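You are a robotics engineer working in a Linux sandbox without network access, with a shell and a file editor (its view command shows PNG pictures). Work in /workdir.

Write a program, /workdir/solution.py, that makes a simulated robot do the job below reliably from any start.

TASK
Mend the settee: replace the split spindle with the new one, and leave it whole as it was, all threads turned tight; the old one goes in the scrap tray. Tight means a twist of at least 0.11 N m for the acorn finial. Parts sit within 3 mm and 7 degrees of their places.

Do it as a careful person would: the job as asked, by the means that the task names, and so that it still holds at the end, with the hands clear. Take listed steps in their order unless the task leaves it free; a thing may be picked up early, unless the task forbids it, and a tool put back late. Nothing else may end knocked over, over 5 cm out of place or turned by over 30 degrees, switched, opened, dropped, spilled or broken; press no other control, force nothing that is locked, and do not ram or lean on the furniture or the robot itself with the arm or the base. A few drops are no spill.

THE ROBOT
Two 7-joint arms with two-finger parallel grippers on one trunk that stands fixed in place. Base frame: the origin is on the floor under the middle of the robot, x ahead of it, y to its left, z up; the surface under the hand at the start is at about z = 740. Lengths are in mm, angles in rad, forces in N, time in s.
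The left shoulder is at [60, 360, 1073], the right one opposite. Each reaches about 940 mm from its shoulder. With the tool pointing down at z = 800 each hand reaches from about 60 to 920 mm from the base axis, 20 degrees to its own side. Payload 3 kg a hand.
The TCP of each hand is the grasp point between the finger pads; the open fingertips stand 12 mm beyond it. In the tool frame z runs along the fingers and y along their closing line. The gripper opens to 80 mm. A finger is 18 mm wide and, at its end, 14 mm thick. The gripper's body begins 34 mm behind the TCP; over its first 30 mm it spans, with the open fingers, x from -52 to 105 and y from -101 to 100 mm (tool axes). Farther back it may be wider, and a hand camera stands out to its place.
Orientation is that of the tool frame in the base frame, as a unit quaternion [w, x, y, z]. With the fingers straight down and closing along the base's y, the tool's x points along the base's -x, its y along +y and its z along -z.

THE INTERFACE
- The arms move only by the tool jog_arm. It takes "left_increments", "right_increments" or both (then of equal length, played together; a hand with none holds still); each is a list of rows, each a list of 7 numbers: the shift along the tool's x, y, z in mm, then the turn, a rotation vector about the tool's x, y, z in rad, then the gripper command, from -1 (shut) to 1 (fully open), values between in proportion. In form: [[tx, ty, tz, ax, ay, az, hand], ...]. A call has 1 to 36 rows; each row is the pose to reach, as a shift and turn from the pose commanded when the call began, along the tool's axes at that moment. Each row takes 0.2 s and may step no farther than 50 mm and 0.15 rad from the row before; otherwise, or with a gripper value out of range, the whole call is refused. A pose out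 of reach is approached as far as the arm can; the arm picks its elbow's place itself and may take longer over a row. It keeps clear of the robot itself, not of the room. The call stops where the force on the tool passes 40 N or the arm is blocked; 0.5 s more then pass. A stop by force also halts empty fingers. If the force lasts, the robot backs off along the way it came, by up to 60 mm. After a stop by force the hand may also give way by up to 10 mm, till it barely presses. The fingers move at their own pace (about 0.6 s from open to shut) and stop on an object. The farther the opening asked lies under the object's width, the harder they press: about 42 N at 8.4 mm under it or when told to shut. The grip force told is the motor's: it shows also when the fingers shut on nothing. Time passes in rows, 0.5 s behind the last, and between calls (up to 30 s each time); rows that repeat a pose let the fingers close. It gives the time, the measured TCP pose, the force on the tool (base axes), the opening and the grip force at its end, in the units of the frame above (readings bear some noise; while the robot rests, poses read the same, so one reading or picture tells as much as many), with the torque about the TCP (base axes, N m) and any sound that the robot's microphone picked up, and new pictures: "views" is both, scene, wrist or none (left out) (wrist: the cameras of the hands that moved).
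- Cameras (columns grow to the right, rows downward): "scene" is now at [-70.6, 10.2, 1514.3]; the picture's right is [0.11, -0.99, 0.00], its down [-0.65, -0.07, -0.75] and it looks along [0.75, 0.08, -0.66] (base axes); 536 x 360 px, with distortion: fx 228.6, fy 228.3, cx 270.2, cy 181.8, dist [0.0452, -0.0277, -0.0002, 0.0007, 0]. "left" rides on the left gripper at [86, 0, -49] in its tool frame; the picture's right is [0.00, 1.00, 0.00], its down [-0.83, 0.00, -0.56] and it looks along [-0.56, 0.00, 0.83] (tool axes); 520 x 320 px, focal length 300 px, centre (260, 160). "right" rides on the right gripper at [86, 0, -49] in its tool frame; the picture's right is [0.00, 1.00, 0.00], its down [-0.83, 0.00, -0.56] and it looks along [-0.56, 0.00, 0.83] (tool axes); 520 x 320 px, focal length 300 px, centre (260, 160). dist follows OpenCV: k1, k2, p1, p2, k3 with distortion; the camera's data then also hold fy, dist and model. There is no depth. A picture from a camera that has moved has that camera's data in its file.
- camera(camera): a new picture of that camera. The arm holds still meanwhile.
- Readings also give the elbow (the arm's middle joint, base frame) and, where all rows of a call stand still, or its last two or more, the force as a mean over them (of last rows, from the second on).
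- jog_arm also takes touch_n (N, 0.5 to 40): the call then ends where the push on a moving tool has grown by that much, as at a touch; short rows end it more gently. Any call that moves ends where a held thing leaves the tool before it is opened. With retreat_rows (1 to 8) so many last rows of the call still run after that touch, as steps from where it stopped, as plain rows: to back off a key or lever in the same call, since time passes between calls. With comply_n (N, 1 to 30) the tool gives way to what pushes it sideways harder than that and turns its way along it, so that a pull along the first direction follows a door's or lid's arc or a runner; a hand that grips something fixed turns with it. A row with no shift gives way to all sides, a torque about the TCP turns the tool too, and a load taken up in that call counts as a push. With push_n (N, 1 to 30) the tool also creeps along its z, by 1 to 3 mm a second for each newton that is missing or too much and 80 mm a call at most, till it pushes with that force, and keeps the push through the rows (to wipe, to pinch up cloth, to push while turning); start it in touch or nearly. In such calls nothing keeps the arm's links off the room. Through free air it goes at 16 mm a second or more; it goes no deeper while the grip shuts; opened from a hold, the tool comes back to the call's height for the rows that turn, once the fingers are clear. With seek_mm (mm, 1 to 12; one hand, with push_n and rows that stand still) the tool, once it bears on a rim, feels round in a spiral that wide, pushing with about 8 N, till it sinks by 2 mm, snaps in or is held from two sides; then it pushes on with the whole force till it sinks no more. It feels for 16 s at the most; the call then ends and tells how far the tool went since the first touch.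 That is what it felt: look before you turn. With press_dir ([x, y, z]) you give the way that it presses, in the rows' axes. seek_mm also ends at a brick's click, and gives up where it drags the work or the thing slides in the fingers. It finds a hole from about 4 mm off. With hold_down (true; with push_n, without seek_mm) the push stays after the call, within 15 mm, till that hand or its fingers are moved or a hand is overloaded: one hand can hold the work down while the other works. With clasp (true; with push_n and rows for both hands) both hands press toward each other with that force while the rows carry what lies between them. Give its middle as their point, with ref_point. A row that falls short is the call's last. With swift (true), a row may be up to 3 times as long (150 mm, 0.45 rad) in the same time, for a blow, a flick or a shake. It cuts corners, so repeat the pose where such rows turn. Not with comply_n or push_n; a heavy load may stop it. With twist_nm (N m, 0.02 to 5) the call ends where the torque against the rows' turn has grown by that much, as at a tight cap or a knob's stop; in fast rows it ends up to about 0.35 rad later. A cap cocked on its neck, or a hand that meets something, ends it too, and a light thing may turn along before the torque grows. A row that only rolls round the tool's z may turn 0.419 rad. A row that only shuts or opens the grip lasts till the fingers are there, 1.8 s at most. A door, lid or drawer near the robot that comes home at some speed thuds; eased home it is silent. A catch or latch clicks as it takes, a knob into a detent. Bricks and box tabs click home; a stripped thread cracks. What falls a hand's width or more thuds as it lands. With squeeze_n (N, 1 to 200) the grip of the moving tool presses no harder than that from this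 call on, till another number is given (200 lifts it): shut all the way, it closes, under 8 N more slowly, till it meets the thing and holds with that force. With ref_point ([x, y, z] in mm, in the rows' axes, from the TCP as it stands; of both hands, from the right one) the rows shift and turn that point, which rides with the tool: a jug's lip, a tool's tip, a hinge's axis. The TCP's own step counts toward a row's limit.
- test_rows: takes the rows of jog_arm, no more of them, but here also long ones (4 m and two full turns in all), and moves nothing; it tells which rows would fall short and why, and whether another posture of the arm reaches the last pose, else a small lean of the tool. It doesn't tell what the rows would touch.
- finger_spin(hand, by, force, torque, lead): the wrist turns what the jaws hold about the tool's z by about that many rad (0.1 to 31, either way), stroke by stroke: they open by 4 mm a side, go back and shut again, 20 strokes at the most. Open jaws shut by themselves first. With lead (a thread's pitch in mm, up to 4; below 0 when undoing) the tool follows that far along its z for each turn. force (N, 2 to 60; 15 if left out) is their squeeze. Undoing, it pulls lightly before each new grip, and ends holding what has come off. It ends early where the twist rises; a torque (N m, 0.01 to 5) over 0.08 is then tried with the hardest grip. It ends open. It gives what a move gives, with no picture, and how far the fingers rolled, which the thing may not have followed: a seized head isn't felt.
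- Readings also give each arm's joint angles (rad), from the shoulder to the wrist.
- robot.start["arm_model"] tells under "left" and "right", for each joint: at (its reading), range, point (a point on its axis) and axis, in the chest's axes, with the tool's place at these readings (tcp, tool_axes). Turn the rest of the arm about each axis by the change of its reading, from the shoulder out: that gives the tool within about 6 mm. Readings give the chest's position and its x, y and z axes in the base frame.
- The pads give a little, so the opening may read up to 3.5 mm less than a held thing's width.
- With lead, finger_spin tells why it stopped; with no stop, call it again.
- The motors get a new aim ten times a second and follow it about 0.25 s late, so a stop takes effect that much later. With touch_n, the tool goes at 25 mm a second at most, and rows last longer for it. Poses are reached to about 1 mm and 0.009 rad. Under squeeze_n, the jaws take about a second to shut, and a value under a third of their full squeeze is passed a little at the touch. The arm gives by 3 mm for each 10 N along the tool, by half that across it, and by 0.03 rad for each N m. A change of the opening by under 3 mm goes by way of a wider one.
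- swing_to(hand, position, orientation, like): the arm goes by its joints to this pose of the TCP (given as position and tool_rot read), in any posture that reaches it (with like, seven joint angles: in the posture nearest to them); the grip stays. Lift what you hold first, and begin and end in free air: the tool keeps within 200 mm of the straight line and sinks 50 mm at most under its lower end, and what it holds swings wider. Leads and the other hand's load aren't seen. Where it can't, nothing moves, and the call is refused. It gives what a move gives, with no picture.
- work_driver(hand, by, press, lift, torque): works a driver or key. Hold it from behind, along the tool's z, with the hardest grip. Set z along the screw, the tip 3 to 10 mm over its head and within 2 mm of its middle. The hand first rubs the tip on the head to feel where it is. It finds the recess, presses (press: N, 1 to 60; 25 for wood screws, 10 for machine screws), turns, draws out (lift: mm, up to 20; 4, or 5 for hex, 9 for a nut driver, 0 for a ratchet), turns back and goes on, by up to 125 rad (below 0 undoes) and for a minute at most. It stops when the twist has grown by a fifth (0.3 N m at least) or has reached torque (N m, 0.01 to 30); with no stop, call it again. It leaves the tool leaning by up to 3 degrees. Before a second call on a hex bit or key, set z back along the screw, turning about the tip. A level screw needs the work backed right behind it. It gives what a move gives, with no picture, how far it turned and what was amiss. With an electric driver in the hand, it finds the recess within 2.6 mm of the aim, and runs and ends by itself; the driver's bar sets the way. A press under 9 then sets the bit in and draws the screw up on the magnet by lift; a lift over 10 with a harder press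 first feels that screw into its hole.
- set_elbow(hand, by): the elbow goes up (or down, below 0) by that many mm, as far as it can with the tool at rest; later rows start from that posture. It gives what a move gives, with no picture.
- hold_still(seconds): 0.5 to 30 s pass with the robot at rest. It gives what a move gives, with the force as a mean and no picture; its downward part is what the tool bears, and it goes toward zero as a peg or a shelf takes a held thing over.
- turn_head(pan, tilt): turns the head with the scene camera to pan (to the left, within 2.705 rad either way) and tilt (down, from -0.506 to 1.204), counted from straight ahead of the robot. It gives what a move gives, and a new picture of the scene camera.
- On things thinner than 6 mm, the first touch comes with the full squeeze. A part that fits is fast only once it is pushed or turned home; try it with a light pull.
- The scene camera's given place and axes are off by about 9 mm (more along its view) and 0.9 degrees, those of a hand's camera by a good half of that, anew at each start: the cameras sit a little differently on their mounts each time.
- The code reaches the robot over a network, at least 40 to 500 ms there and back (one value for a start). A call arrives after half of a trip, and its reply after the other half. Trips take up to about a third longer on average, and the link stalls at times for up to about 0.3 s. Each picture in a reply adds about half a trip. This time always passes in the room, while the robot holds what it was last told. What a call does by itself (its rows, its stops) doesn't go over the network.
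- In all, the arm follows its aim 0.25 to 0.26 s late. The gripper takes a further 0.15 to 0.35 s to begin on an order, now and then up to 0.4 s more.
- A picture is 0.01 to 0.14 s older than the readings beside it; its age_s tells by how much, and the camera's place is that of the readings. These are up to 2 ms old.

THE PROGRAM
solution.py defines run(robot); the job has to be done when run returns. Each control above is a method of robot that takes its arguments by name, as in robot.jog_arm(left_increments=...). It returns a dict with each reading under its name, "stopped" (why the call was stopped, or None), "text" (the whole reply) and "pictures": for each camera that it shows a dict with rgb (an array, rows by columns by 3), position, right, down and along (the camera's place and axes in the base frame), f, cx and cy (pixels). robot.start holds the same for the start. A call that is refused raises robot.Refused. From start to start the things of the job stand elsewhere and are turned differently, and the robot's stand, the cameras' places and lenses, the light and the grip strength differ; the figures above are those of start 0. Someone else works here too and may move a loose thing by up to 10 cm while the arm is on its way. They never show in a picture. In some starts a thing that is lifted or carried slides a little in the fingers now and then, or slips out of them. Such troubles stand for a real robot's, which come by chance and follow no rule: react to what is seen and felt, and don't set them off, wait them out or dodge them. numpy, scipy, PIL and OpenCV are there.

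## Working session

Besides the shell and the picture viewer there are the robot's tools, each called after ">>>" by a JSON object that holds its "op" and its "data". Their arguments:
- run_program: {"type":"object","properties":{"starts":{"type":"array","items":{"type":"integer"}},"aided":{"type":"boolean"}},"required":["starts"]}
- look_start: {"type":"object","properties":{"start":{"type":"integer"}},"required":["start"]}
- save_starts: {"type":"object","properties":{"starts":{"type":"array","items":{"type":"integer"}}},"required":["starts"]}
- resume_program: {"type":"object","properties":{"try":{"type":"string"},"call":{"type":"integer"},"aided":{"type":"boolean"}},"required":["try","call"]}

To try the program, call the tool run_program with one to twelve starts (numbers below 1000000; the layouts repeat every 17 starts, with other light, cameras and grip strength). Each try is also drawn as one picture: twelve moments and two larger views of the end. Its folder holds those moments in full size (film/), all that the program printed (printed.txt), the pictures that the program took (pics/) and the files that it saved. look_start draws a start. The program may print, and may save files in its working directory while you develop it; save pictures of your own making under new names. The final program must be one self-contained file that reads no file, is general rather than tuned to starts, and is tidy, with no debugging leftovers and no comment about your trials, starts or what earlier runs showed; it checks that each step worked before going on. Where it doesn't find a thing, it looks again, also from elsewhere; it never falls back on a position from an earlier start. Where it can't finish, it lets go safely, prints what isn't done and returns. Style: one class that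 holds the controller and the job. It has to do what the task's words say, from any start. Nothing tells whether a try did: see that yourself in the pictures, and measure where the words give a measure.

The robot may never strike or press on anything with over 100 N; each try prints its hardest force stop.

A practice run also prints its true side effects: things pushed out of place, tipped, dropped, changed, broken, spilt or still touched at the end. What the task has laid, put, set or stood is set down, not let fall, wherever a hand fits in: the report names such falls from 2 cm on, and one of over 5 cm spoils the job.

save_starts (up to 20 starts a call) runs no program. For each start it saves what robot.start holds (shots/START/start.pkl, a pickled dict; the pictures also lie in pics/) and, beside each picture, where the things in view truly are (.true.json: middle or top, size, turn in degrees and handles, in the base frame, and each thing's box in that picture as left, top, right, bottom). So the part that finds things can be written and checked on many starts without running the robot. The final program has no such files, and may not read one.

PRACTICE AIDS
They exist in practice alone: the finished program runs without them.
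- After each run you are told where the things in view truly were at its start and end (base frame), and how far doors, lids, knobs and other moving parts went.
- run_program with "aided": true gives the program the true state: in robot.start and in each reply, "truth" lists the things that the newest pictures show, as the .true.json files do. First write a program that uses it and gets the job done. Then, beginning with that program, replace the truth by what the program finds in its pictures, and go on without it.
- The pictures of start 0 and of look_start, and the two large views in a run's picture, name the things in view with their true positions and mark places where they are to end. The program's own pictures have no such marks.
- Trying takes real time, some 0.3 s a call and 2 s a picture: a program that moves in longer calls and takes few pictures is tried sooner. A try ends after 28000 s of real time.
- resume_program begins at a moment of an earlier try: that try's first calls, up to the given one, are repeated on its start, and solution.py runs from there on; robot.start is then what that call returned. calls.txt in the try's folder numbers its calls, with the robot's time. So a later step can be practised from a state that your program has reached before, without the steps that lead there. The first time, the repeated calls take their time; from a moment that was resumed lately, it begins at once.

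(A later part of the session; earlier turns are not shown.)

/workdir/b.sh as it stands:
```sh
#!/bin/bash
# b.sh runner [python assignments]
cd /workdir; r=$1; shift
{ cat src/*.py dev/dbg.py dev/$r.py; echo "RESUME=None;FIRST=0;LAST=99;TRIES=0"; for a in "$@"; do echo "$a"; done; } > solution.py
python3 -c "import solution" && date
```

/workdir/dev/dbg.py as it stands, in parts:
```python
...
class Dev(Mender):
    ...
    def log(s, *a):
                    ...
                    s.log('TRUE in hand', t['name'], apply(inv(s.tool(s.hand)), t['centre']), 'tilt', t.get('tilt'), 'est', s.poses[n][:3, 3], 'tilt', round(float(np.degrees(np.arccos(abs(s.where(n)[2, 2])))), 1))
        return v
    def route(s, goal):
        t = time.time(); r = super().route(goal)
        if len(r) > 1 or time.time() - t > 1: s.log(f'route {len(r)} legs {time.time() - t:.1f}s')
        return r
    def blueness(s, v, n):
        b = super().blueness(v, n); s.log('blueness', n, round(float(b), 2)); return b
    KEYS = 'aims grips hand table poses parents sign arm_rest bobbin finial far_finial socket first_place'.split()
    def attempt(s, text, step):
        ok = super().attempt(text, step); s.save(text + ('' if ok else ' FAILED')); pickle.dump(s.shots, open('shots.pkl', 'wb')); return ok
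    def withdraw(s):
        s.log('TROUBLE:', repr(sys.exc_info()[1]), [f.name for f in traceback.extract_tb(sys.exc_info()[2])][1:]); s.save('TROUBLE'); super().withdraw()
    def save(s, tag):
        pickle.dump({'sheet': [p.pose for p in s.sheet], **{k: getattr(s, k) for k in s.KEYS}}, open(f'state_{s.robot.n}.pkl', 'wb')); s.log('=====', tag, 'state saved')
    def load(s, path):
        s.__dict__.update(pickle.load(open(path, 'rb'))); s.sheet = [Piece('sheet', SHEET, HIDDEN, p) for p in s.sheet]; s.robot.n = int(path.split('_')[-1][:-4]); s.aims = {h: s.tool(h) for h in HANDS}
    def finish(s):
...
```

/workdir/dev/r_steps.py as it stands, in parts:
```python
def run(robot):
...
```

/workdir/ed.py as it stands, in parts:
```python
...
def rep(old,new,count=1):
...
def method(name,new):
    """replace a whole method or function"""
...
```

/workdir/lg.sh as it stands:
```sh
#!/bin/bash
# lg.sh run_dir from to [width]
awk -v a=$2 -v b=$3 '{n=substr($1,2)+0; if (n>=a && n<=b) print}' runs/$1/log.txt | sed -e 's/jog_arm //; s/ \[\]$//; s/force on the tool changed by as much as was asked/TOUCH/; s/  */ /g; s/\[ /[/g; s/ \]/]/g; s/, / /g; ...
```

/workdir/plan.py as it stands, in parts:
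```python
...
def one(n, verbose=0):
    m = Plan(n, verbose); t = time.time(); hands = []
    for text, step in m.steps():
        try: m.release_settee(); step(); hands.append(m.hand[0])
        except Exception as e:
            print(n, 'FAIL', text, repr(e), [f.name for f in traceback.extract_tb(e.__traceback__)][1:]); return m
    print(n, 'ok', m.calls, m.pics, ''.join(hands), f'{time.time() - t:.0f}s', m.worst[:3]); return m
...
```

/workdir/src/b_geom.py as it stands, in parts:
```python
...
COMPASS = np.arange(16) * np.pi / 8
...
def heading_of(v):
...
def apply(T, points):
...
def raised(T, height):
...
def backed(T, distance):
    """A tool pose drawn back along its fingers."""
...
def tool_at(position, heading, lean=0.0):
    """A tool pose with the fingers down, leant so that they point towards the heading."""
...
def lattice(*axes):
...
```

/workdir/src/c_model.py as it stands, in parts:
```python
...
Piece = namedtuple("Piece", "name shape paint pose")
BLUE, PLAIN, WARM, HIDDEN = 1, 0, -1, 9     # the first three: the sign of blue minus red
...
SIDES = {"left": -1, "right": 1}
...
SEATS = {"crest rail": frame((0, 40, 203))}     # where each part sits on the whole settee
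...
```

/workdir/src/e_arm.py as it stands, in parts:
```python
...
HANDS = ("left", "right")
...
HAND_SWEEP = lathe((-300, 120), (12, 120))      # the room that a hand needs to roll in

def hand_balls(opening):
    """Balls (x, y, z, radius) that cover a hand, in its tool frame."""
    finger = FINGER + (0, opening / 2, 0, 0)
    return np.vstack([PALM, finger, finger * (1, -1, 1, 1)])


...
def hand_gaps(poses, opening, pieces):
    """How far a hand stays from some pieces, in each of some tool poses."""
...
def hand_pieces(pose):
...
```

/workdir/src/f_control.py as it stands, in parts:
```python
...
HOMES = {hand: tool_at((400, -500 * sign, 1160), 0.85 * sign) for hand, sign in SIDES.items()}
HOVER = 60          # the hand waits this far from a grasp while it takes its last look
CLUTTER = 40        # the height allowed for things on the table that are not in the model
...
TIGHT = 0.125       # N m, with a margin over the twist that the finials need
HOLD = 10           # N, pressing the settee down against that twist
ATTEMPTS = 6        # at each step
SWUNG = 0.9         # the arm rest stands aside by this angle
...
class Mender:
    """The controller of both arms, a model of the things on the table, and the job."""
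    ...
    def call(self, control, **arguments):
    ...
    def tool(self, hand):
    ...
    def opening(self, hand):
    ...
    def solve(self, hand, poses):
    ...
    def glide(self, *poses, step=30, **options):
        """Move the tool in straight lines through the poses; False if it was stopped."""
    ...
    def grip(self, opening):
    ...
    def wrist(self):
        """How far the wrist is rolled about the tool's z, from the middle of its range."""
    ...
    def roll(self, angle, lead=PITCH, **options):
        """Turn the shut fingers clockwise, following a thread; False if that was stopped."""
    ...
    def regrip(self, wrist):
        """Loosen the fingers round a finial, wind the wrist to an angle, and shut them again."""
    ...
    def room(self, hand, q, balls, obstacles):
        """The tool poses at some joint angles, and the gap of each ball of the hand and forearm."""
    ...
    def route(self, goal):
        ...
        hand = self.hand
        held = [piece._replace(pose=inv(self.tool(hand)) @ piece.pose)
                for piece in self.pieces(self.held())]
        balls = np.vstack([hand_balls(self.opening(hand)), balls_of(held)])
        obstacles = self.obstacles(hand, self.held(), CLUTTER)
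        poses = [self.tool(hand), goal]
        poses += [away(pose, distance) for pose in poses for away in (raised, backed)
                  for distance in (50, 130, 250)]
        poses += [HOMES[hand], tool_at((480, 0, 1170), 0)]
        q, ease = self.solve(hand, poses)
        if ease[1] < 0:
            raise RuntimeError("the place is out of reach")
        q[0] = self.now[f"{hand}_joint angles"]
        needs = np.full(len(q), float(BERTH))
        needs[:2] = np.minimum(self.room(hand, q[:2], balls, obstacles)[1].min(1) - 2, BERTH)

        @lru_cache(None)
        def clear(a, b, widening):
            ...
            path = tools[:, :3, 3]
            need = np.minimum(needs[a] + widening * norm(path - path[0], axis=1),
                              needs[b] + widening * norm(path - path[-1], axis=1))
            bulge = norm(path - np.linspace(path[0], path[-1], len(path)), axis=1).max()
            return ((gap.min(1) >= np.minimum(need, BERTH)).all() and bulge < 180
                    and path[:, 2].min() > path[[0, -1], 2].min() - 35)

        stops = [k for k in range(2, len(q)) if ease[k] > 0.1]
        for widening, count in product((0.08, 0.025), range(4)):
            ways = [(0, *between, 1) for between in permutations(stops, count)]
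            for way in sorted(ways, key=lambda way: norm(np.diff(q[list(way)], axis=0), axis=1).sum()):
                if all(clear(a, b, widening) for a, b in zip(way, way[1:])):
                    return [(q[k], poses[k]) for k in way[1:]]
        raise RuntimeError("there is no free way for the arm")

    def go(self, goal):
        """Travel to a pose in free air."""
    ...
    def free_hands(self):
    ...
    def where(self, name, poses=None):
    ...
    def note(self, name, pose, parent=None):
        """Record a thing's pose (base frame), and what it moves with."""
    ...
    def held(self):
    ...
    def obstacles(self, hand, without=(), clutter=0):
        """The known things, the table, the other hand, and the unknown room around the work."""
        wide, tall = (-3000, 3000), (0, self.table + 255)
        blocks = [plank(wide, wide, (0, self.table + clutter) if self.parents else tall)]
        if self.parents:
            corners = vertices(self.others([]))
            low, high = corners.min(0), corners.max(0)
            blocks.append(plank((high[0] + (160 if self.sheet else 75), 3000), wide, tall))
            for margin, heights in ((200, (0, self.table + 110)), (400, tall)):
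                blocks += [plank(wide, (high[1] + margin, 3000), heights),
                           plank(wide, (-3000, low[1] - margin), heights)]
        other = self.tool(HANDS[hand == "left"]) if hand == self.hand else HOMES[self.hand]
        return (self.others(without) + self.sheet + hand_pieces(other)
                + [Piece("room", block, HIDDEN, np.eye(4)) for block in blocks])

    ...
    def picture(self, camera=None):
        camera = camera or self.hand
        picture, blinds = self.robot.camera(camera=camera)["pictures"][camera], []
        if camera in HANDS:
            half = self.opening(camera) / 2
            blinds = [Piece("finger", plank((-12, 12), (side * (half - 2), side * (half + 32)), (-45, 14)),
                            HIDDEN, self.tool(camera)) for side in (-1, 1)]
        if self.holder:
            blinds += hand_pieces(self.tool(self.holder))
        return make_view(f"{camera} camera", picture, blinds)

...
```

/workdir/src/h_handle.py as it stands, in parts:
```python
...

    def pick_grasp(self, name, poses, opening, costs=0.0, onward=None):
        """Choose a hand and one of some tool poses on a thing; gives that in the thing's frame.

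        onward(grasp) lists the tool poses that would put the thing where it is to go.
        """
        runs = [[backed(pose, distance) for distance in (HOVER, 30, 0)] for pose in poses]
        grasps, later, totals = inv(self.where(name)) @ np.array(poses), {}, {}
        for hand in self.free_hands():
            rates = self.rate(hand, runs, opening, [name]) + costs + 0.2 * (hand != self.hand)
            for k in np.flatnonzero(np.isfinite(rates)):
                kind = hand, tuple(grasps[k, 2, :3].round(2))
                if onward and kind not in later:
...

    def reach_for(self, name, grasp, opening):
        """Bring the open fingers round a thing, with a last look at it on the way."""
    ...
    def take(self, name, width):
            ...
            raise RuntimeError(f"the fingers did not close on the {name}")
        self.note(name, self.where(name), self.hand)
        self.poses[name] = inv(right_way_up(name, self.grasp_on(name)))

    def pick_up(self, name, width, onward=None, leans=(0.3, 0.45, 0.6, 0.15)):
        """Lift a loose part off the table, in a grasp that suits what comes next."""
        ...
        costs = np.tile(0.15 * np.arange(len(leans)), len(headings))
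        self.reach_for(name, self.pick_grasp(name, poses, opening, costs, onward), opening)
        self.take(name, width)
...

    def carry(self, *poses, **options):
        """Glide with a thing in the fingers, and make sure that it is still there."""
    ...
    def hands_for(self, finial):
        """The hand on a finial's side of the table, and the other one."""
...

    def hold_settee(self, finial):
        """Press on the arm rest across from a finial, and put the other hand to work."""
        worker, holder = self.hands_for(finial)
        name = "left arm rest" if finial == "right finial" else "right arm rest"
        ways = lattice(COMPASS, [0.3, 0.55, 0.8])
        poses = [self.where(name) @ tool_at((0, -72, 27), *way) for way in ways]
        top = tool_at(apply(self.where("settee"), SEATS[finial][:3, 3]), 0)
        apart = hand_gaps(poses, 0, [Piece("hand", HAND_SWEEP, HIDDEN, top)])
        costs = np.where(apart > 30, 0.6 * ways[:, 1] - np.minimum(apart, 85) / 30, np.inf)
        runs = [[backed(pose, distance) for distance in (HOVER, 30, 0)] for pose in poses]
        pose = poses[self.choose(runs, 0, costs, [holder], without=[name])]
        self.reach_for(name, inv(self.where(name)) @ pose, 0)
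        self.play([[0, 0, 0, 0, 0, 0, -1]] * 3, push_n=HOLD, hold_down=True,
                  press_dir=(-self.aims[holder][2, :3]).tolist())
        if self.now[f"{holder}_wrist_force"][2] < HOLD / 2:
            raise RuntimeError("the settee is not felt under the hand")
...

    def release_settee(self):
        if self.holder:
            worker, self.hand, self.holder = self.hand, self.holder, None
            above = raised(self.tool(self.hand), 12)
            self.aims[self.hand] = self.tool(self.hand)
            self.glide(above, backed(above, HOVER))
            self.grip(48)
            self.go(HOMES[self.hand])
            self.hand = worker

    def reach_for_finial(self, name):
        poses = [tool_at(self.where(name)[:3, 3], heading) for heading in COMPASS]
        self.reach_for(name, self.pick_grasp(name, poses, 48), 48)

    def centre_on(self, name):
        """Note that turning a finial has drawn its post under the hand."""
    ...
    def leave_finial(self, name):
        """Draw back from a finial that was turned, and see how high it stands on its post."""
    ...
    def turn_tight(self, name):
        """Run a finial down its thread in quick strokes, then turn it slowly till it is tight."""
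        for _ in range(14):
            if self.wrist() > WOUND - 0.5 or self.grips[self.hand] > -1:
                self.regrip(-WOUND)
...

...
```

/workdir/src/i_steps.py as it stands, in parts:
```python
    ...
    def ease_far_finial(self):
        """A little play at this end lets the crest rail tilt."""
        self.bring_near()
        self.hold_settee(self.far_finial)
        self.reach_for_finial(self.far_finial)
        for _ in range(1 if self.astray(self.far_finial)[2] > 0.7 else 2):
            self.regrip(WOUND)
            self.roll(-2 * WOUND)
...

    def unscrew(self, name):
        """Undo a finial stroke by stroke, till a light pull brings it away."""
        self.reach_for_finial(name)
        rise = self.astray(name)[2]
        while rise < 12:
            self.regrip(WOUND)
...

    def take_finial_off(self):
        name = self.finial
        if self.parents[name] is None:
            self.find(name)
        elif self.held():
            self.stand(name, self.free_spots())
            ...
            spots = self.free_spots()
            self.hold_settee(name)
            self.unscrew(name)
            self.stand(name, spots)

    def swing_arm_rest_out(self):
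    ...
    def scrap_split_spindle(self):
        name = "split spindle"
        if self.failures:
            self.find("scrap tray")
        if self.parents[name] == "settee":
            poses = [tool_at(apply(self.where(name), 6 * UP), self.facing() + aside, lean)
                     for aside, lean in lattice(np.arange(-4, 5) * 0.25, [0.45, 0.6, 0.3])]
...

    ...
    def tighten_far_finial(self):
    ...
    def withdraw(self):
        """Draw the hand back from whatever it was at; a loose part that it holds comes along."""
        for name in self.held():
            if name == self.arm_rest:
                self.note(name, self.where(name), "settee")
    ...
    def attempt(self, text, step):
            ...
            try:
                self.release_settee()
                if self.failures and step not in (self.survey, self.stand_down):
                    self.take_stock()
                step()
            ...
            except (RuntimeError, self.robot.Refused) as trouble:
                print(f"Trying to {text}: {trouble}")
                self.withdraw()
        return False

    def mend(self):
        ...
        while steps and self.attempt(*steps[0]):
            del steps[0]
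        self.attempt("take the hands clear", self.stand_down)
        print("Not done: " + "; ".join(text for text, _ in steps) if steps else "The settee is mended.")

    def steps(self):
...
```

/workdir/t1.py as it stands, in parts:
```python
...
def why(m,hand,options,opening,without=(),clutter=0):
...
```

```bash
cd /workdir; cat > t7.py <<'E'
from plan import *
from t1 import why
import plan
def near(m,hand,pose,op):
    q,e=m.solve(hand,[pose]); obs=m.obstacles(hand,m.held(),CLUTTER)
    g=np.array([m.room(hand,q,hand_balls(op),[o])[1][0] for o in obs]); i=np.unravel_index(g.argmin(),g.shape)
    return q[0].round(1), e.round(2), obs[i[0]].name, g.min().round(), i[1]
orig=Mender.route
def route(s,goal):
    try: return orig(s,goal)
    except RuntimeError:
        print(s.hand,'from',s.tool(s.hand)[:3,3],s.tool(s.hand)[:3,2],near(s,s.hand,s.tool(s.hand),s.opening(s.hand)),'\n to',goal[:3,3],goal[:3,2],near(s,s.hand,goal,s.opening(s.hand)),'\n other',s.tool(HANDS[s.hand=='left'])[:3,3]); raise
Mender.route=route
for n in map(int,sys.argv[1:]):
    m=one(n)
    if n==3:
        ways = lattice(COMPASS[:16:2], [0.3, 0.55, 0.8]); poses = [m.where('right arm rest') @ tool_at((0, -72, 27), *way) for way in ways]
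        runs = [[backed(pose, distance) for distance in (HOVER, 30, 0)] for pose in poses]
        top = tool_at(apply(m.where("settee"), SEATS['left finial'][:3, 3]), 0)
        print(hand_gaps(poses, 0, [Piece("hand", HAND_SWEEP, HIDDEN, top)]).round())
        why(m,'right',runs,0,['right arm rest'])
E
python3 t7.py 2 3 6 14 16
```

```text
right from [549.25  58.45 972.32] [ 0.3   0.02 -0.96] (array([ 0.8,  0.3, -0. ,  2. , -0.3,  0.6,  0.9]), array([0.5]), 'hand', np.float64(26.0), np.int64(32)) 
 to [ 400. -500. 1160.] [ 0.  0. -1.] (array([-0.4, -0.6,  0. ,  2.4, -0. ,  1.3, -1.2]), array([0.46]), 'room', np.float64(178.0), np.int64(82)) 
 other [ 652.33  222.71 1059.68]
2 FAIL take the near finial off RuntimeError('there is no free way for the arm') ['release_settee', 'go', 'route', 'route']
3 FAIL ease the far finial RuntimeError('no hand can get there') ['ease_far_finial', 'hold_settee', 'hold_settee', 'choose', 'choose']
[-10. -52. -55. -10. -14. -16.   9.  16.  24.  67.  79.  91.  66.  81.  97.  15.  24.  33.  -9. -12. -12.  -7. -42. -55.]
right 0 ease -1.0 step 0.08 gap -14.0 settee pose 2 ball 27 [-14.   71.2 -48.   14. ]
right 1 ease 0.09 step 0.08 gap -14.0 crest rail pose 2 ball 27 [-14.   71.2 -48.   14. ]
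right 2 ease 0.14 step 0.08 gap -14.0 settee pose 2 ball 60 [ 14.   71.2 -48.   14. ]
right 3 ease -1.0 step 0.08 gap -11.5 crest rail pose 2 ball 30 [-14.  89. -48.  14.]
right 4 ease -1.0 step 0.08 gap 10.1 split spindle pose 2 ball 77 [3. 7. 5. 7.]
right 5 ease -1.0 step 0.07 gap 9.3 split spindle pose 2 ball 77 [3. 7. 5. 7.]
right 6 ease 0.11 step 0.12 gap 10.3 split spindle pose 2 ball 82 [ 3. -7.  5.  7.]
right 7 ease -1.0 step 0.15 gap 10.4 split spindle pose 2 ball 77 [3. 7. 5. 7.]
right 8 ease -1.0 step 0.14 gap 8.8 split spindle pose 2 ball 77 [3. 7. 5. 7.]
right 9 ease -0.02 step 0.13 gap 9.3 split spindle pose 2 ball 77 [3. 7. 5. 7.]
right 10 ease -1.0 step 0.42 gap 9.3 split spindle pose 2 ball 77 [3. 7. 5. 7.]
right 11 ease -1.0 step 0.2 gap -2.2 split spindle pose 2 ball 76 [-3.  7.  5.  7.]
right 12 ease 0.08 step 0.13 gap -14.0 settee pose 2 ball 3 [-14.  -71.2 -48.   14. ]
right 13 ease 0.03 step 0.19 gap -14.0 crest rail pose 2 ball 3 [-14.  -71.2 -48.   14. ]
right 14 ease 0.02 step 0.14 gap -11.3 crest rail pose 2 ball 3 [-14.  -71.2 -48.   14. ]
right 15 ease 0.24 step 0.08 gap -14.0 crest rail pose 2 ball 0 [-14. -89. -48.  14.]
right 16 ease 0.29 step 0.07 gap -14.0 settee pose 2 ball 40 [ 14.  -53.4 -70.   14. ]
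right 17 ease 0.35 step 0.07 gap -14.0 crest rail pose 1 ball 42 [ 14.  -35.6 -48.   14. ]
right 18 ease 0.37 step 0.08 gap -20.0 settee pose 2 ball 73 [ 55.   0. -65.  20.]
right 19 ease 0.52 step 0.08 gap -20.9 right finial pose 2 ball 74 [   0.    0. -135.   50.]
right 20 ease 0.67 step 0.08 gap -36.5 right finial pose 2 ball 74 [   0.    0. -135.   50.]
right 21 ease 0.44 step 0.08 gap -23.8 crest rail pose 2 ball 72 [ 90.   0. -58.  24.]
right 22 ease 0.54 step 0.08 gap -22.8 settee pose 2 ball 72 [ 90.   0. -58.  24.]
right 23 ease 0.54 step 0.1 gap -21.5 settee pose 2 ball 72 [ 90.   0. -58.  24.]
right from [ 400. -500. 1160.] [ 0.  0. -1.] (array([-0.4, -0.6,  0. ,  2.4, -0. ,  1.3, -1.2]), array([0.46]), 'room', np.float64(282.0), np.int64(72)) 
 to [480.72  70.21 820.  ] [ 0.  0. -1.] (array([0.8, 0.5, 0. , 2. , 0. , 0.6, 0.4]), array([0.46]), 'hand', np.float64(21.0), np.int64(70)) 
 other [661.45  24.68 903.  ]
6 FAIL screw the near finial on RuntimeError('there is no free way for the arm') ['put_finial_on', 'pick_up', 'reach_for', 'go', 'route', 'route']
right from [ 400. -500. 1160.] [ 0.  0. -1.] (array([-0.4, -0.6, -0. ,  2.4,  0. ,  1.3, -1.2]), array([0.46]), 'room', np.float64(244.0), np.int64(72)) 
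 to [396.24  75.79 820.  ] [ 0.  0. -1.] (array([0.9, 0.4, 0. , 2.2, 0. , 0.5, 0.5]), array([0.38]), 'hand', np.float64(25.0), np.int64(70)) 
 other [579.5  -7.  903. ]
14 FAIL screw the near finial on RuntimeError('there is no free way for the arm') ['put_finial_on', 'pick_up', 'reach_for', 'go', 'route', 'route']
left from [412.33  12.43 972.32] [ 0.29  0.03 -0.96] (array([ 0.8, -0.1,  0. ,  2.5, -0.4,  0.6,  1.2]), array([0.39]), 'hand', np.float64(26.0), np.int64(2)) 
 to [ 400.  500. 1160.] [ 0. -0. -1.] (array([-0.4, -0.6,  0. ,  2.4, -0. ,  1.3, -1.2]), array([0.46]), 'room', np.float64(153.0), np.int64(76)) 
 other [ 537.27 -135.88 1059.68]
16 FAIL tighten the far finial RuntimeError('there is no free way for the arm') ['release_settee', 'go', 'route', 'route']
```

```bash
cd /workdir; python3 - <<'E'
from ed import *
method("hold_settee",'''
    def hold_settee(self, finial):
        """Keep the settee from turning along with a finial: the idle hand clasps the other one."""
        worker, self.holder = self.hands_for(finial)
        name = self.far_finial if finial == self.finial else self.finial
        place, post = (apply(self.where("settee"), SEATS[end][:3, 3]) for end in (name, finial))
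        ways = lattice([0, -0.25, 0.25], [0.45, 0.3, 0.15])
        poses = [tool_at(self.where(name)[:3, 3], heading_of(post - place) + aside, lean)
                 for aside, lean in ways]
        apart = hand_gaps(poses, 48, [Piece("hand", HAND_SWEEP, HIDDEN, tool_at(post, 0))])
        self.hand = self.holder
        self.reach_for(name, self.pick_grasp(name, poses, 48, np.where(apart > 30, -apart / 30, np.inf)), 48)
        self.grip(31)
        self.hand = worker
''')
method("release_settee",'''
    def release_settee(self):
        if self.holder:
            self.hand = self.holder
            self.grip(48)
            self.glide(backed(self.aims[self.hand], HOVER + 30), touch_n=15)
            self.go(HOMES[self.hand])
            self.hand, self.holder = other_hand(self.hand), None
''')
method("reach_for_finial",'''
    def reach_for_finial(self, name):
        poses = [tool_at(self.where(name)[:3, 3], heading) for heading in COMPASS]
        self.reach_for(name, self.pick_grasp(name, poses, 48, hands=self.hands_for(name)[:1]), 48)
''')
rep('''def hand_balls(opening):''','''def other_hand(hand):
    return HANDS[hand == "left"]


def hand_balls(opening):''')
rep('self.tool(HANDS[hand == "left"])','self.tool(other_hand(hand))')
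rep("hand_pieces(self.tool(self.holder))","hand_pieces(self.tool(other_hand(camera)))")
rep("opening, costs=0.0, onward=None):","opening, costs=0.0, onward=None, hands=None):")
rep("for hand in self.free_hands():","for hand in hands or self.free_hands():")
rep("leans=(0.3, 0.45, 0.6, 0.15)):","leans=(0.3, 0.45, 0.6, 0.15), hands=None):")
rep("opening, costs, onward), opening)","opening, costs, onward, hands), opening)")
rep("""HOLD = 10           # N, pressing the settee down against that twist
""","")
rep("""        self.hold_settee(self.far_finial)
        self.reach_for_finial(self.far_finial)
        for _""","""        self.reach_for_finial(self.far_finial)
        self.hold_settee(self.far_finial)
        for _""")
rep("""        self.hold_settee(self.far_finial)
        self.reach_for_finial(self.far_finial)
        self.turn""","""        self.reach_for_finial(self.far_finial)
        self.turn""")
rep('''till it is tight."""
''','''till it is tight."""
        self.hold_settee(name)
''')
rep("""        self.grip(48)
        self.glide(backed(self.aims[self.hand], HOVER))
        view =""","""        self.grip(48)
        self.release_settee()
        self.glide(backed(self.aims[self.hand], HOVER))
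        view =""")
rep("""        self.reach_for_finial(name)
        rise =""","""        self.reach_for_finial(name)
        self.hold_settee(name)
        rise =""")
rep("""                    self.note(name, self.where(name), self.hand)
                    self.carry(raised(self.aims[self.hand], 40))
""","""                    self.note(name, self.where(name), self.hand)
                    self.release_settee()
                    self.carry(raised(self.aims[self.hand], 40))
""")
rep("""            self.hold_settee(name)
            self.unscrew(name)
""","""            self.unscrew(name)
""")
rep("""        self.hold_settee(name)
        if self.parents[name] is None:
            self.pick_up(name, 28, partial(self.seatings, SEATS[name]), leans=[0])
""","""        if self.parents[name] is None:
            self.pick_up(name, 28, partial(self.seatings, SEATS[name]), [0], self.hands_for(name)[:1])
""")
rep("""                self.release_settee()
                if self.failures and step not in (self.survey, self.stand_down):
""","""                if self.failures:
                    self.withdraw()
                if self.failures and step not in (self.survey, self.withdraw, self.stand_down):
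""")
rep("""{trouble}")
                self.withdraw()
""","""{trouble}")
""")
rep("""            del steps[0]
""","""            del steps[0]
        if steps:
            self.attempt("let go", self.withdraw)
""")
rep('''comes along."""
''','''comes along."""
        self.release_settee()
''')
rep("""        poses += [HOMES[hand], tool_at((480, 0, 1170), 0)]
""","""        poses += [tool_at((480, -150 * SIDES[hand], 1170), 0)] + ([] if held else [HOMES[hand]])
""")
rep("""        for widening, count in product((0.08, 0.025), range(4)):
            ways = [(0, *between, 1) for between in permutations(stops, count)]
            for way in sorted(ways, key=lambda way: norm(np.diff(q[list(way)], axis=0), axis=1).sum()):
                if all(clear(a, b, widening) for a, b in zip(way, way[1:])):
                    return [(q[k], poses[k]) for k in way[1:]]
""","""        places = np.array(poses)[:, :3, 3]
        lengths = norm(q[:, None] - q, axis=2) + norm(places[:, None] - places, axis=2) / 200 + 1
        ways = [(0, *between, 1) for count in range(4) for between in permutations(stops, count)]
        ways.sort(key=lambda way: lengths[way[:-1], way[1:]].sum())
        for widening, way in product((0.08, 0.025), ways):
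            if all(clear(a, b, widening) for a, b in zip(way, way[1:])):
                return [(q[k], poses[k]) for k in way[1:]]
""")
s=open('/workdir/plan.py').read()
s=s.replace("m.release_settee(); ","")
open('/workdir/plan.py','w').write(s)
s=open('/workdir/dev/dbg.py').read()
s=s.replace("""        s.log('TROUBLE:', repr(sys.exc_info()[1]), [f.name for f in traceback.extract_tb(sys.exc_info()[2])][1:]); s.save('TROUBLE'); super().withdraw()""","""        s.save('TROUBLE'); super().withdraw()""")
s=s.replace("""        ok = super().attempt(text, step); s.save""","""        def run():
            try: step()
            except Exception as e: s.log('TROUBLE:', repr(e), [f.name for f in traceback.extract_tb(e.__traceback__)][1:]); raise
        ok = super().attempt(text, step if step in (s.survey, s.withdraw, s.stand_down) else run); s.save""").replace("'aims grips hand ","'aims grips hand holder ")
open('/workdir/dev/dbg.py','w').write(s)
E
time (seq 0 16 | xargs -P 2 -n 1 python3 plan.py)
```

```text
1 ok 191 41 llrrrrrlrlll 9s [('l', 165, 0.45, 63), ('r', -14, 0.45, 63), ('r', -14, 0.45, 63)]
0 ok 209 47 llrrrlrrrlll 10s [('l', 180, 0.45, 64), ('r', -14, 0.45, 63), ('r', -14, 0.45, 63)]
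2 ok 188 41 llrrrrrrrlll 8s [('l', -165, 0.3, 54), ('r', 14, 0.45, 63), ('r', 14, 0.45, 63)]
3 ok 192 41 llrlrlllrlll 8s [('l', -165, 0.45, 63), ('r', -14, 0.45, 63), ('r', -14, 0.45, 63)]
4 ok 190 41 llrrrlrrrlll 9s [('l', -165, 0.45, 63), ('r', -14, 0.45, 63), ('r', -14, 0.45, 63)]
5 ok 191 41 llrrrlrrrlll 9s [('l', 179, 0.45, 64), ('r', 0, 0.45, 64), ('r', 0, 0.45, 64)]
6 ok 199 44 llrrrlrrrlll 9s [('l', -180, 0.45, 64), ('r', 0, 0.45, 64), ('r', 0, 0.45, 64)]
7 ok 191 41 llrrrlllrlll 9s [('l', -165, 0.45, 63), ('r', 0, 0.45, 64), ('r', 0, 0.45, 64)]
8 ok 191 41 llrrrlrrrlll 10s [('l', 180, 0.45, 64), ('r', 0, 0.45, 64), ('r', 0, 0.45, 64)]
9 ok 190 41 llrrrlrrrlll 9s [('l', 180, 0.45, 64), ('r', 0, 0.45, 64), ('r', 0, 0.45, 64)]
10 ok 208 47 llrrrrrrrlrr 9s [('l', 180, 0.45, 64), ('r', 0, 0.45, 64), ('r', 0, 0.45, 64)]
11 ok 190 41 llrrrlllrlll 9s [('l', -165, 0.45, 63), ('r', 0, 0.45, 64), ('r', 0, 0.45, 64)]
12 ok 212 47 llrrrlllrlll 11s [('l', -165, 0.45, 63), ('r', 14, 0.45, 63), ('r', 14, 0.45, 63)]
13 ok 190 41 llrrrlrrrlll 10s [('l', -180, 0.45, 64), ('r', 0, 0.45, 64), ('r', 0, 0.45, 64)]
15 ok 183 41 llrrrrrrrlll 8s [('l', -179, 0.45, 64), ('r', 14, 0.45, 63), ('r', 14, 0.45, 63)]
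14 ok 191 41 llrlrllrrlll 9s [('l', -165, 0.45, 63), ('r', 0, 0.45, 64), ('r', 0, 0.45, 64)]
16 ok 187 41 llrrrlrrrlll 7s [('l', -180, 0.45, 64), ('r', 0, 0.15, 46), ('r', 0, 0.15, 46)]
real	1m24.335s
user	2m38.855s
sys	0m1.841s
```

```bash
cd /workdir; cat > dev/r_exp.py <<'E'
def run(robot):
    m = Dev(robot)
    try:
        m.attempt('survey', m.survey)
        x = m.where('settee')[0, 3]; n = m.far_finial
        if 450 < x < 500:
            m.reach_for_finial(n); m.hold_settee(n); m.regrip(1.0); m.roll(-1.4)
            for k in range(14): m.roll(0.065)
            for k in range(36):
                m.roll(0.03)
                m.log('tz', k, m.now[m.hand + '_ft_torque'][2], round(float(m.wrist()), 3), [l for l in m.now['text'].split('\n') if 'sound' in l or 'crack' in l])
                if m.now[m.hand + '_ft_torque'][2] > 0.8: break
            m.log('left', m.leave_finial(n))
        elif x > 600:
            m.reach_for_finial(n); m.hold_settee(n); m.regrip(1.0); m.roll(-3.0)
            for k in range(2):
                m.call('finger_spin', hand=m.hand, by=6, torque=0.14, lead=1.25)
                m.log(m.now['text'][:700].replace('\n', ' | '))
                if m.now['stopped']: break
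            m.aims[m.hand] = m.tool(m.hand)
            m.log('left', m.leave_finial(n))
        else:
            m.ease_far_finial(); m.tighten_far_finial()
    except Exception: print(traceback.format_exc()[-900:]); m.log(traceback.format_exc()[-300:])
    m.finish()
E
./b.sh r_exp TRIES=2
```

```text
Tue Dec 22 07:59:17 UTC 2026
```

>>> {"op": "run_program", "data": {"starts": [21,18,20], "aided": true}}

```text
start 21: the program ran to its end; ended at 171 s after 111 calls; force stops 0; side effects: none; picture: runs/025_start21/film.png
truly, at the start (base frame, mm): settee seat middle [477.0, 6.0, 851.0], turned -90.0 degrees; long back rod middle [517.0, 68.0, 878.0], turned -90.0 degrees; long back rod middle [517.0, 26.0, 878.0], turned -90.0 degrees; long back rod middle [516.0, -16.0, 878.0], turned -90.0 degrees; long back rod middle [516.0, -58.0, 878.0], turned -90.0 degrees; spindle middle [437.0, 111.0, 847.0], turned -90.0 degrees; spindle middle [687.0, 78.0, 774.0], turned 32.0 degrees; arm rest middle [477.0, 111.0, 876.0], turned -90.0 degrees; post bobbin middle [517.0, 110.0, 907.0], turned -90.0 degrees; arm rest middle [476.0, -99.0, 876.0], turned -90.0 degrees; post bobbin middle [516.0, -100.0, 907.0], turned -90.0 degrees; crest rail middle [516.0, 5.0, 943.0], turned -90.0 degrees; acorn finial middle [517.0, 110.0, 972.0], turned -90.0 degrees; acorn finial middle [516.0, -100.0, 972.0], turned -90.0 degrees; split spindle middle [436.0, -99.0, 847.0], turned -90.0 degrees; doll scrap tray top [693.0, -96.0, 744.0], turned -31.0 degrees
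truly, at the end (base frame, mm): settee seat middle [477.0, 7.0, 851.0], turned -92.0 degrees; long back rod middle [520.0, 69.0, 878.0], turned -92.0 degrees; long back rod middle [518.0, 27.0, 878.0], turned -92.0 degrees; long back rod middle [516.0, -15.0, 878.0], turned -92.0 degrees; long back rod middle [515.0, -57.0, 878.0], turned -92.0 degrees; spindle middle [441.0, 114.0, 847.0], turned -92.0 degrees; spindle middle [687.0, 78.0, 774.0], turned 32.0 degrees; arm rest middle [481.0, 112.0, 876.0], turned -92.0 degrees; post bobbin middle [521.0, 111.0, 907.0], turned -92.0 degrees; arm rest middle [473.0, -98.0, 876.0], turned -92.0 degrees; post bobbin middle [513.0, -99.0, 907.0], turned -92.0 degrees; crest rail middle [517.0, 6.0, 943.0], turned -92.0 degrees; acorn finial middle [521.0, 111.0, 972.0], turned -92.0 degrees; acorn finial middle [513.0, -99.0, 972.0], turned -92.0 degrees; split spindle middle [433.0, -96.0, 847.0], turned -92.0 degrees; doll scrap tray top [693.0, -96.0, 744.0], turned -31.0 degrees
calls 111 pics 19 time 170.7

start 18: the program ran to its end; ended at 132 s after 61 calls; force stops 0; side effects: none; picture: runs/025_start18/film.png
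truly, at the start (base frame, mm): settee seat middle [646.0, 84.0, 851.0], turned -58.0 degrees; long back rod middle [646.0, 158.0, 878.0], turned -58.0 degrees; long back rod middle [668.0, 123.0, 878.0], turned -58.0 degrees; long back rod middle [691.0, 87.0, 878.0], turned -58.0 degrees; long back rod middle [713.0, 52.0, 878.0], turned -58.0 degrees; spindle middle [556.0, 151.0, 847.0], turned -58.0 degrees; spindle middle [453.0, 132.0, 774.0], turned -48.0 degrees; arm rest middle [590.0, 172.0, 876.0], turned -58.0 degrees; post bobbin middle [623.0, 194.0, 907.0], turned -58.0 degrees; arm rest middle [702.0, -5.0, 876.0], turned -58.0 degrees; post bobbin middle [736.0, 16.0, 907.0], turned -58.0 degrees; crest rail middle [680.0, 105.0, 943.0], turned -58.0 degrees; acorn finial middle [624.0, 194.0, 972.0], turned -58.0 degrees; acorn finial middle [736.0, 16.0, 972.0], turned -58.0 degrees; split spindle middle [668.0, -26.0, 847.0], turned -58.0 degrees; doll scrap tray top [590.0, -150.0, 744.0], turned -90.0 degrees
truly, at the end (base frame, mm): settee seat middle [644.0, 86.0, 851.0], turned -59.0 degrees; long back rod middle [646.0, 160.0, 878.0], turned -59.0 degrees; long back rod middle [668.0, 124.0, 878.0], turned -59.0 degrees; long back rod middle [689.0, 88.0, 878.0], turned -59.0 degrees; long back rod middle [711.0, 52.0, 878.0], turned -59.0 degrees; spindle middle [556.0, 155.0, 847.0], turned -59.0 degrees; spindle middle [453.0, 132.0, 774.0], turned -48.0 degrees; arm rest middle [590.0, 175.0, 876.0], turned -59.0 degrees; post bobbin middle [624.0, 196.0, 907.0], turned -59.0 degrees; arm rest middle [698.0, -4.0, 876.0], turned -59.0 degrees; post bobbin middle [733.0, 16.0, 907.0], turned -59.0 degrees; crest rail middle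 [678.0, 106.0, 943.0], turned -59.0 degrees; acorn finial middle [624.0, 196.0, 972.0], turned -57.0 degrees; acorn finial middle [733.0, 17.0, 972.0], turned -59.0 degrees; split spindle middle [665.0, -25.0, 847.0], turned -59.0 degrees; doll scrap tray top [590.0, -150.0, 744.0], turned -90.0 degrees
calls 61 pics 19 time 131.4

start 20: the program ran to its end; ended at 185 s after 93 calls; force stops 0; side effects: none; picture: runs/025_start20/film.png
truly, at the start (base frame, mm): settee seat middle [412.0, 24.0, 851.0], turned -96.0 degrees; long back rod middle [458.0, 83.0, 878.0], turned -96.0 degrees; long back rod middle [454.0, 41.0, 878.0], turned -96.0 degrees; long back rod middle [450.0, -1.0, 878.0], turned -96.0 degrees; long back rod middle [445.0, -43.0, 878.0], turned -96.0 degrees; spindle middle [383.0, 133.0, 847.0], turned -96.0 degrees; spindle middle [675.0, -21.0, 774.0], turned -170.0 degrees; arm rest middle [423.0, 129.0, 876.0], turned -96.0 degrees; post bobbin middle [462.0, 125.0, 907.0], turned -96.0 degrees; arm rest middle [401.0, -80.0, 876.0], turned -96.0 degrees; post bobbin middle [441.0, -84.0, 907.0], turned -96.0 degrees; crest rail middle [452.0, 20.0, 943.0], turned -96.0 degrees; acorn finial middle [462.0, 125.0, 972.0], turned -96.0 degrees; acorn finial middle [441.0, -84.0, 972.0], turned -96.0 degrees; split spindle middle [361.0, -76.0, 847.0], turned -96.0 degrees; doll scrap tray top [667.0, -115.0, 744.0], turned 16.0 degrees
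truly, at the end (base frame, mm): settee seat middle [411.0, 24.0, 851.0], turned -95.0 degrees; long back rod middle [457.0, 83.0, 878.0], turned -95.0 degrees; long back rod middle [453.0, 41.0, 878.0], turned -95.0 degrees; long back rod middle [449.0, -1.0, 878.0], turned -95.0 degrees; long back rod middle [446.0, -42.0, 878.0], turned -95.0 degrees; spindle middle [381.0, 132.0, 847.0], turned -95.0 degrees; spindle middle [675.0, -21.0, 774.0], turned -170.0 degrees; arm rest middle [420.0, 128.0, 876.0], turned -95.0 degrees; post bobbin middle [460.0, 125.0, 907.0], turned -95.0 degrees; arm rest middle [402.0, -81.0, 876.0], turned -95.0 degrees; post bobbin middle [442.0, -84.0, 907.0], turned -95.0 degrees; crest rail middle [451.0, 20.0, 943.0], turned -95.0 degrees; acorn finial middle [461.0, 125.0, 972.0], turned -95.0 degrees; acorn finial middle [442.0, -84.0, 972.0], turned -95.0 degrees; split spindle middle [362.0, -77.0, 847.0], turned -95.0 degrees; doll scrap tray top [667.0, -115.0, 744.0], turned 16.0 degrees
calls 93 pics 24 time 184.4
```

```bash
cd /workdir; ./lg.sh 025_start21 44 112 140 | grep -v "^#[0-9]* t[0-9]* r[0-9.]* tz" | awk '{print}' | cut -d' ' -f1,3- | sed 's/op 2[0-9.]* //' | head -70; echo; ./lg.sh 025_start18 50 61 800 | cut -d' ' -f1,3-; echo; ./lg.sh 025_start20 50 93 140 | cut -d' ' -f1,3- | grep -v refit
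```

```text
#46 r1.6 refit 1v 0.3s settee 0.97 | settee [476.8 5.9 739.3] r[-0. -0. -90.5] m0.96/134
#51 r1.7 right [515.0 -99.3 973.0] F [0.0 0.1 1.2] T [0.05 0.03 0.0] op 47.8 w-1.06 
#53 r1.8 left [517.8 110.8 973.1] F [-0.6 0.6 0.4] T [0.0 0.03 0.03] w1.00 
#54 r2.1 left [518.9 110.2 973.5] F [0.7 0.4 0.6] T [-0.01 0.01 -0.04] w-0.41 
#55 r2.2 left [519.3 110.4 973.6] F [-1.1 0.8 0.3] T [-0.05 0.06 -0.02] w-0.33 
#56 r2.3 left [519.2 110.4 973.6] F [-0.1 0.4 -1.1] T [-0.01 0.02 -0.01] w-0.27 
#57 r2.4 left [519.2 110.4 973.6] F [0.5 -1.2 0.5] T [-0.01 -0.02 0.0] w-0.21 
#58 r2.5 left [519.2 110.4 973.7] F [-0.2 -0.1 0.9] T [-0.01 0.03 -0.05] w-0.14 
#59 r2.6 left [519.3 110.3 973.8] F [0.7 0.6 0.0] T [-0.02 0.0 0.01] w-0.08 
#60 r2.7 left [519.3 110.3 973.9] F [-0.6 -0.6 -0.5] T [-0.01 0.0 0.02] w-0.01 
#61 r2.8 left [519.3 110.3 973.9] F [0.0 -0.3 0.0] T [-0.04 0.01 -0.03] w0.05 
#62 r2.9 left [519.3 110.3 973.9] F [-0.2 0.1 -0.1] T [-0.02 0.02 -0.04] w0.12 
#63 r2.9 left [519.4 110.2 974.0] F [-0.2 -0.2 -0.7] T [0.02 0.02 -0.02] w0.19 
#64 r3.0 left [519.4 110.2 974.0] F [-0.4 -0.8 -0.2] T [0.04 0.0 0.03] w0.25 
#65 r3.1 left [519.5 110.2 974.0] F [-0.4 0.1 -0.3] T [0.02 0.0 0.02] w0.31 
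#66 r3.2 left [519.6 110.8 973.8] F [-0.7 -0.3 -0.5] T [-0.06 0.03 -0.03] w0.38 
#67 r3.2 left [519.8 110.7 974.0] F [0.2 0.7 -1.3] T [0.0 0.04 -0.04] w0.44 
#68 r3.3 left [519.0 110.4 974.5] F [0.7 -0.3 -1.0] T [0.05 0.03 -0.01] w0.50 
#69 r3.4 left [519.5 109.8 974.7] F [0.7 0.9 0.1] T [0.09 -0.01 0.02] w0.53 
#70 r3.5 left [519.1 110.0 974.2] F [0.7 -0.1 0.4] T [0.05 0.04 -0.06] w0.57 
#71 r3.6 left [518.5 109.9 974.4] F [0.1 1.4 0.4] T [0.02 -0.03 0.08] w0.59 
#72 r3.7 left [518.6 109.9 974.4] F [-0.2 -1.1 -0.6] T [-0.03 -0.03 0.03] w0.62 
#73 r3.8 left [518.8 109.8 974.4] F [0.0 -0.7 0.2] T [-0.01 -0.01 0.08] w0.66 
#74 r3.9 left [519.0 109.7 974.4] F [1.0 -0.4 -0.2] T [0.0 -0.04 0.08] w0.68 
#75 r4.0 left [519.5 109.9 974.0] F [0.5 1.1 0.4] T [-0.04 0.02 0.13] w0.72 
#76 r4.1 left [519.2 110.3 973.8] F [0.5 2.0 0.4] T [-0.06 -0.02 0.13] w0.75 
#77 r4.2 left [519.5 110.3 973.7] F [1.5 0.2 0.2] T [-0.02 0.01 0.12] w0.77 
#78 r4.3 left [519.5 110.2 973.8] F [1.1 -0.6 -0.2] T [0.02 0.01 0.14] w0.81 
#79 r4.4 left [520.0 110.2 973.6] F [0.7 -0.2 -0.1] T [0.02 0.05 0.13] w0.83 
#80 r4.5 left [520.0 110.1 973.6] F [0.3 0.0 0.2] T [-0.03 0.02 0.15] w0.87 
#81 r4.5 left [519.0 110.2 974.0] F [0.7 0.0 -0.4] T [0.01 -0.08 0.17] w0.90 
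#82 r4.6 left [519.4 110.1 973.8] F [0.3 0.2 -0.1] T [-0.03 0.02 0.18] w0.93 
#83 r4.7 left [519.1 110.2 973.9] F [2.4 -0.8 0.6] T [-0.05 -0.05 0.2] w0.96 
#84 r4.8 left [519.5 110.2 973.7] F [1.5 -0.4 -0.3] T [0.02 0.05 0.16] w0.99 
#85 r4.9 left [518.7 110.3 974.0] F [1.0 0.7 0.3] T [0.03 -0.07 0.2] w1.01 
#86 r5.0 left [519.4 110.1 973.8] F [2.1 -2.0 -0.9] T [-0.01 0.06 0.44] w1.04 
#87 r5.1 left [519.6 110.0 973.8] F [1.3 -0.8 -2.1] T [0.0 0.04 0.36] w1.07 
#88 r5.2 left [519.9 110.6 973.9] F [1.0 0.1 -2.3] T [-0.02 -0.01 0.31] w1.10 
#89 r5.3 left [519.4 110.5 973.8] F [1.2 0.3 -0.1] T [0.0 0.02 0.23] w1.13 
#90 r5.4 left [519.6 110.3 973.7] F [0.6 -2.2 -0.2] T [0.03 0.04 0.27] w1.16 
#91 r5.5 left [519.5 110.1 973.7] F [0.0 -0.6 -0.9] T [0.0 0.01 0.17] w1.20 
#92 r5.5 left [519.6 110.0 973.8] F [0.8 -0.3 -0.5] T [-0.02 -0.01 0.19] w1.22 
#93 r5.6 left [519.7 110.1 973.8] F [-0.5 0.3 0.6] T [0.03 0.03 0.25] w1.25 
#94 r5.7 left [519.7 110.1 973.8] F [0.0 0.1 0.4] T [-0.01 0.02 0.33] w1.28 
#95 r5.8 left [519.8 110.1 973.8] F [0.6 -0.4 0.5] T [0.02 -0.02 0.36] w1.31 
#96 r5.9 left [520.1 110.1 973.8] F [0.3 0.0 2.4] T [0.01 0.06 0.4] w1.34 
#97 r6.0 left [520.3 110.0 973.7] F [1.4 1.9 1.2] T [0.02 0.0 0.48] w1.37 
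#98 r6.1 left [519.8 109.9 973.7] F [2.5 1.9 1.1] T [0.03 0.07 0.36] w1.40 
#99 r6.2 left [519.4 109.8 973.7] F [2.7 -1.2 -0.6] T [-0.03 0.04 0.4] w1.42 
#100 r6.2 left [519.5 109.8 973.7] F [0.7 -0.6 -0.8] T [-0.03 0.04 0.35] w1.46 
#101 r6.3 left [519.5 109.8 973.7] F [1.3 0.5 0.5] T [0.01 0.01 0.34] w1.49 
#102 r6.4 left [519.5 109.8 973.7] F [0.3 -0.2 0.7] T [-0.01 0.03 0.28] w1.52 
#103 r6.5 left [518.9 109.9 973.7] F [0.9 -1.0 1.9] T [0.03 -0.01 0.22] w1.55 
#104 r6.6 left [518.8 109.9 973.7] F [-0.4 0.0 2.7] T [0.05 0.03 0.24] w1.58 
#107 r6.8 right [525.4 -138.1 1054.0] F [-0.6 0.5 -0.1] T [0.0 -0.01 0.01] op 48.2 w-1.01 
#111 r6.9 refit 1v 0.3s settee 0.98 | settee [478. 7.3 739.3] r[-0. -0. -92.4] m0.98/286
#111 r6.9 refit 1v 0.3s settee 0.98 | left finial d[0. 0. 0.3] m0.92/56
#111 r6.9 left 0.29376686167793764

#50 r1.6 right [734.3 16.0 972.3] F [0.3 -1.4 0.7] T [0.01 0.01 -0.01] op 48.3 w-0.85 
#52 r1.7 left [624.0 194.6 972.3] F [0.2 -0.5 0.1] T [-0.02 0.02 -0.02] op 26.9 w0.98 
#53 r2.1 left [624.0 195.9 973.0] F [0.0 0.9 0.4] T [0.18 0.03 0.01] op 26.9 w-1.97 
#54 r3.3 finger_spin left [624.2 196.3 972.4] F [-0.3 0.5 0.5] T [0.01 0.0 0.01] op 42.4 w-0.20 the twist at the wrist rose to the torque asked for
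#54 r3.3 time: 116.2 | left_position: [624.2 196.3 972.4] | left_tool_rot: [-0.002 0.424 0.906 -0.001] | left_wrist_force: [-0.3 0.5 0.5] | left_mean force: [0.02 0.15 -0.05] | left_ft_torque: [0.01 0.0 0.01] | left_opening: 42.4 | left_finger_force: 0.0 | left_joint angles: [0.236 0.23 0.049 2.035 -0.014 0.88 -0.585] | left_elbow: [206.1 320.1 1362.9] | right_position: [734.2 15.9 972.1] | right_tool_rot: [-0.133 0.787 -0.574 -0.182] | right_wrist_force: [-0.1 -0.1 -0.4] | right_mean force: [0.04 -0.06 0.04] | right_ft_torque: [0.0 0.03 0.04] | right_opening: 31.2 | right_finger_force: 0.2 | right_joint angles: [0.363 0.812 0.079 1.152 0.431 1.166 -1.635] | right_elbow: [326.0 -252.0 1232.6] | chest
#57 r3.4 right [746.5 -21.2 1052.4] F [-0.4 -0.4 0.6] T [0.01 0.02 -0.02] op 48.0 w-0.83 
#61 r3.5 refit 1v 0.3s settee 0.95 | settee [643.8 86.1 739.2] r[0. 0. -58.9] m0.96/297
#61 r3.5 refit 1v 0.2s settee 0.95 | left finial d[-0. -0. 0.2] r[0. 0. -0.] m0.91/51
#61 r3.5 left 0.23754676927006813

#50 r1.6 left [460.9 124.9 973.7] F [0.5 0.5 0.0] T [0.02 0.0 0.03] op 26.9 w2.54 
#51 r2.4 left [461.8 124.5 974.9] F [0.7 1.5 0.0] T [0.01 0.01 0.01] op 26.9 w-2.53 
#52 r2.5 left [461.6 124.3 974.7] F [-1.8 -3.2 0.1] T [0.02 -0.01 -0.03] op 26.9 w2.52 
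#53 r3.2 left [461.4 124.6 975.6] F [-0.8 -0.9 -0.1] T [-0.01 -0.07 -0.03] op 26.9 w-2.56 
#56 r3.3 right [446.6 -122.9 1053.9] F [0.3 0.4 0.0] T [0.02 0.0 0.01] op 48.1 w-0.85 
#70 r3.7 left [460.1 124.9 974.7] F [-0.2 -0.1 -0.2] T [0.01 -0.01 -0.02] op 47.8 w0.25 
#76 r3.8 right [441.1 -84.2 973.1] F [0.4 0.7 0.8] T [-0.06 0.03 0.02] op 48.1 w-0.95 
#78 r3.9 left [460.5 125.0 974.8] F [0.4 0.5 0.1] T [-0.04 0.03 0.04] op 27.0 w-2.52 
#79 r4.6 left [460.3 125.0 973.7] F [0.5 1.5 1.0] T [-0.01 0.02 -0.02] op 27.0 w2.53 
#80 r4.8 left [460.0 125.0 974.4] F [-0.3 0.0 0.0] T [0.0 -0.01 0.01] op 27.0 w-2.52 
#81 r5.4 left [459.8 124.9 973.6] F [0.0 1.2 -0.3] T [0.0 0.0 -0.02] op 27.0 w2.33 row 13 (left torque grew by the amount asked
#82 r5.5 left [460.1 125.4 973.8] F [0.6 1.0 0.2] T [0.02 0.01 0.03] op 27.0 w1.05 
#83 r5.6 left [460.5 124.8 974.0] F [2.2 2.4 -0.2] T [0.02 -0.02 0.03] op 27.0 w1.11 
#84 r5.7 left [460.6 124.7 973.9] F [0.2 0.3 -0.3] T [0.03 0.0 0.18] op 27.0 w1.18 
#85 r5.9 left [460.6 124.7 973.9] F [-0.1 1.4 0.4] T [0.0 0.0 0.14] op 27.0 w1.24 
#86 r5.9 left [460.6 124.7 973.9] F [0.5 -0.7 -0.7] T [-0.02 0.01 0.16] op 27.0 w1.31 
#89 r6.1 right [447.2 -123.8 1054.1] F [0.4 0.3 0.3] T [-0.04 0.03 -0.03] op 47.8 w-0.86 
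```

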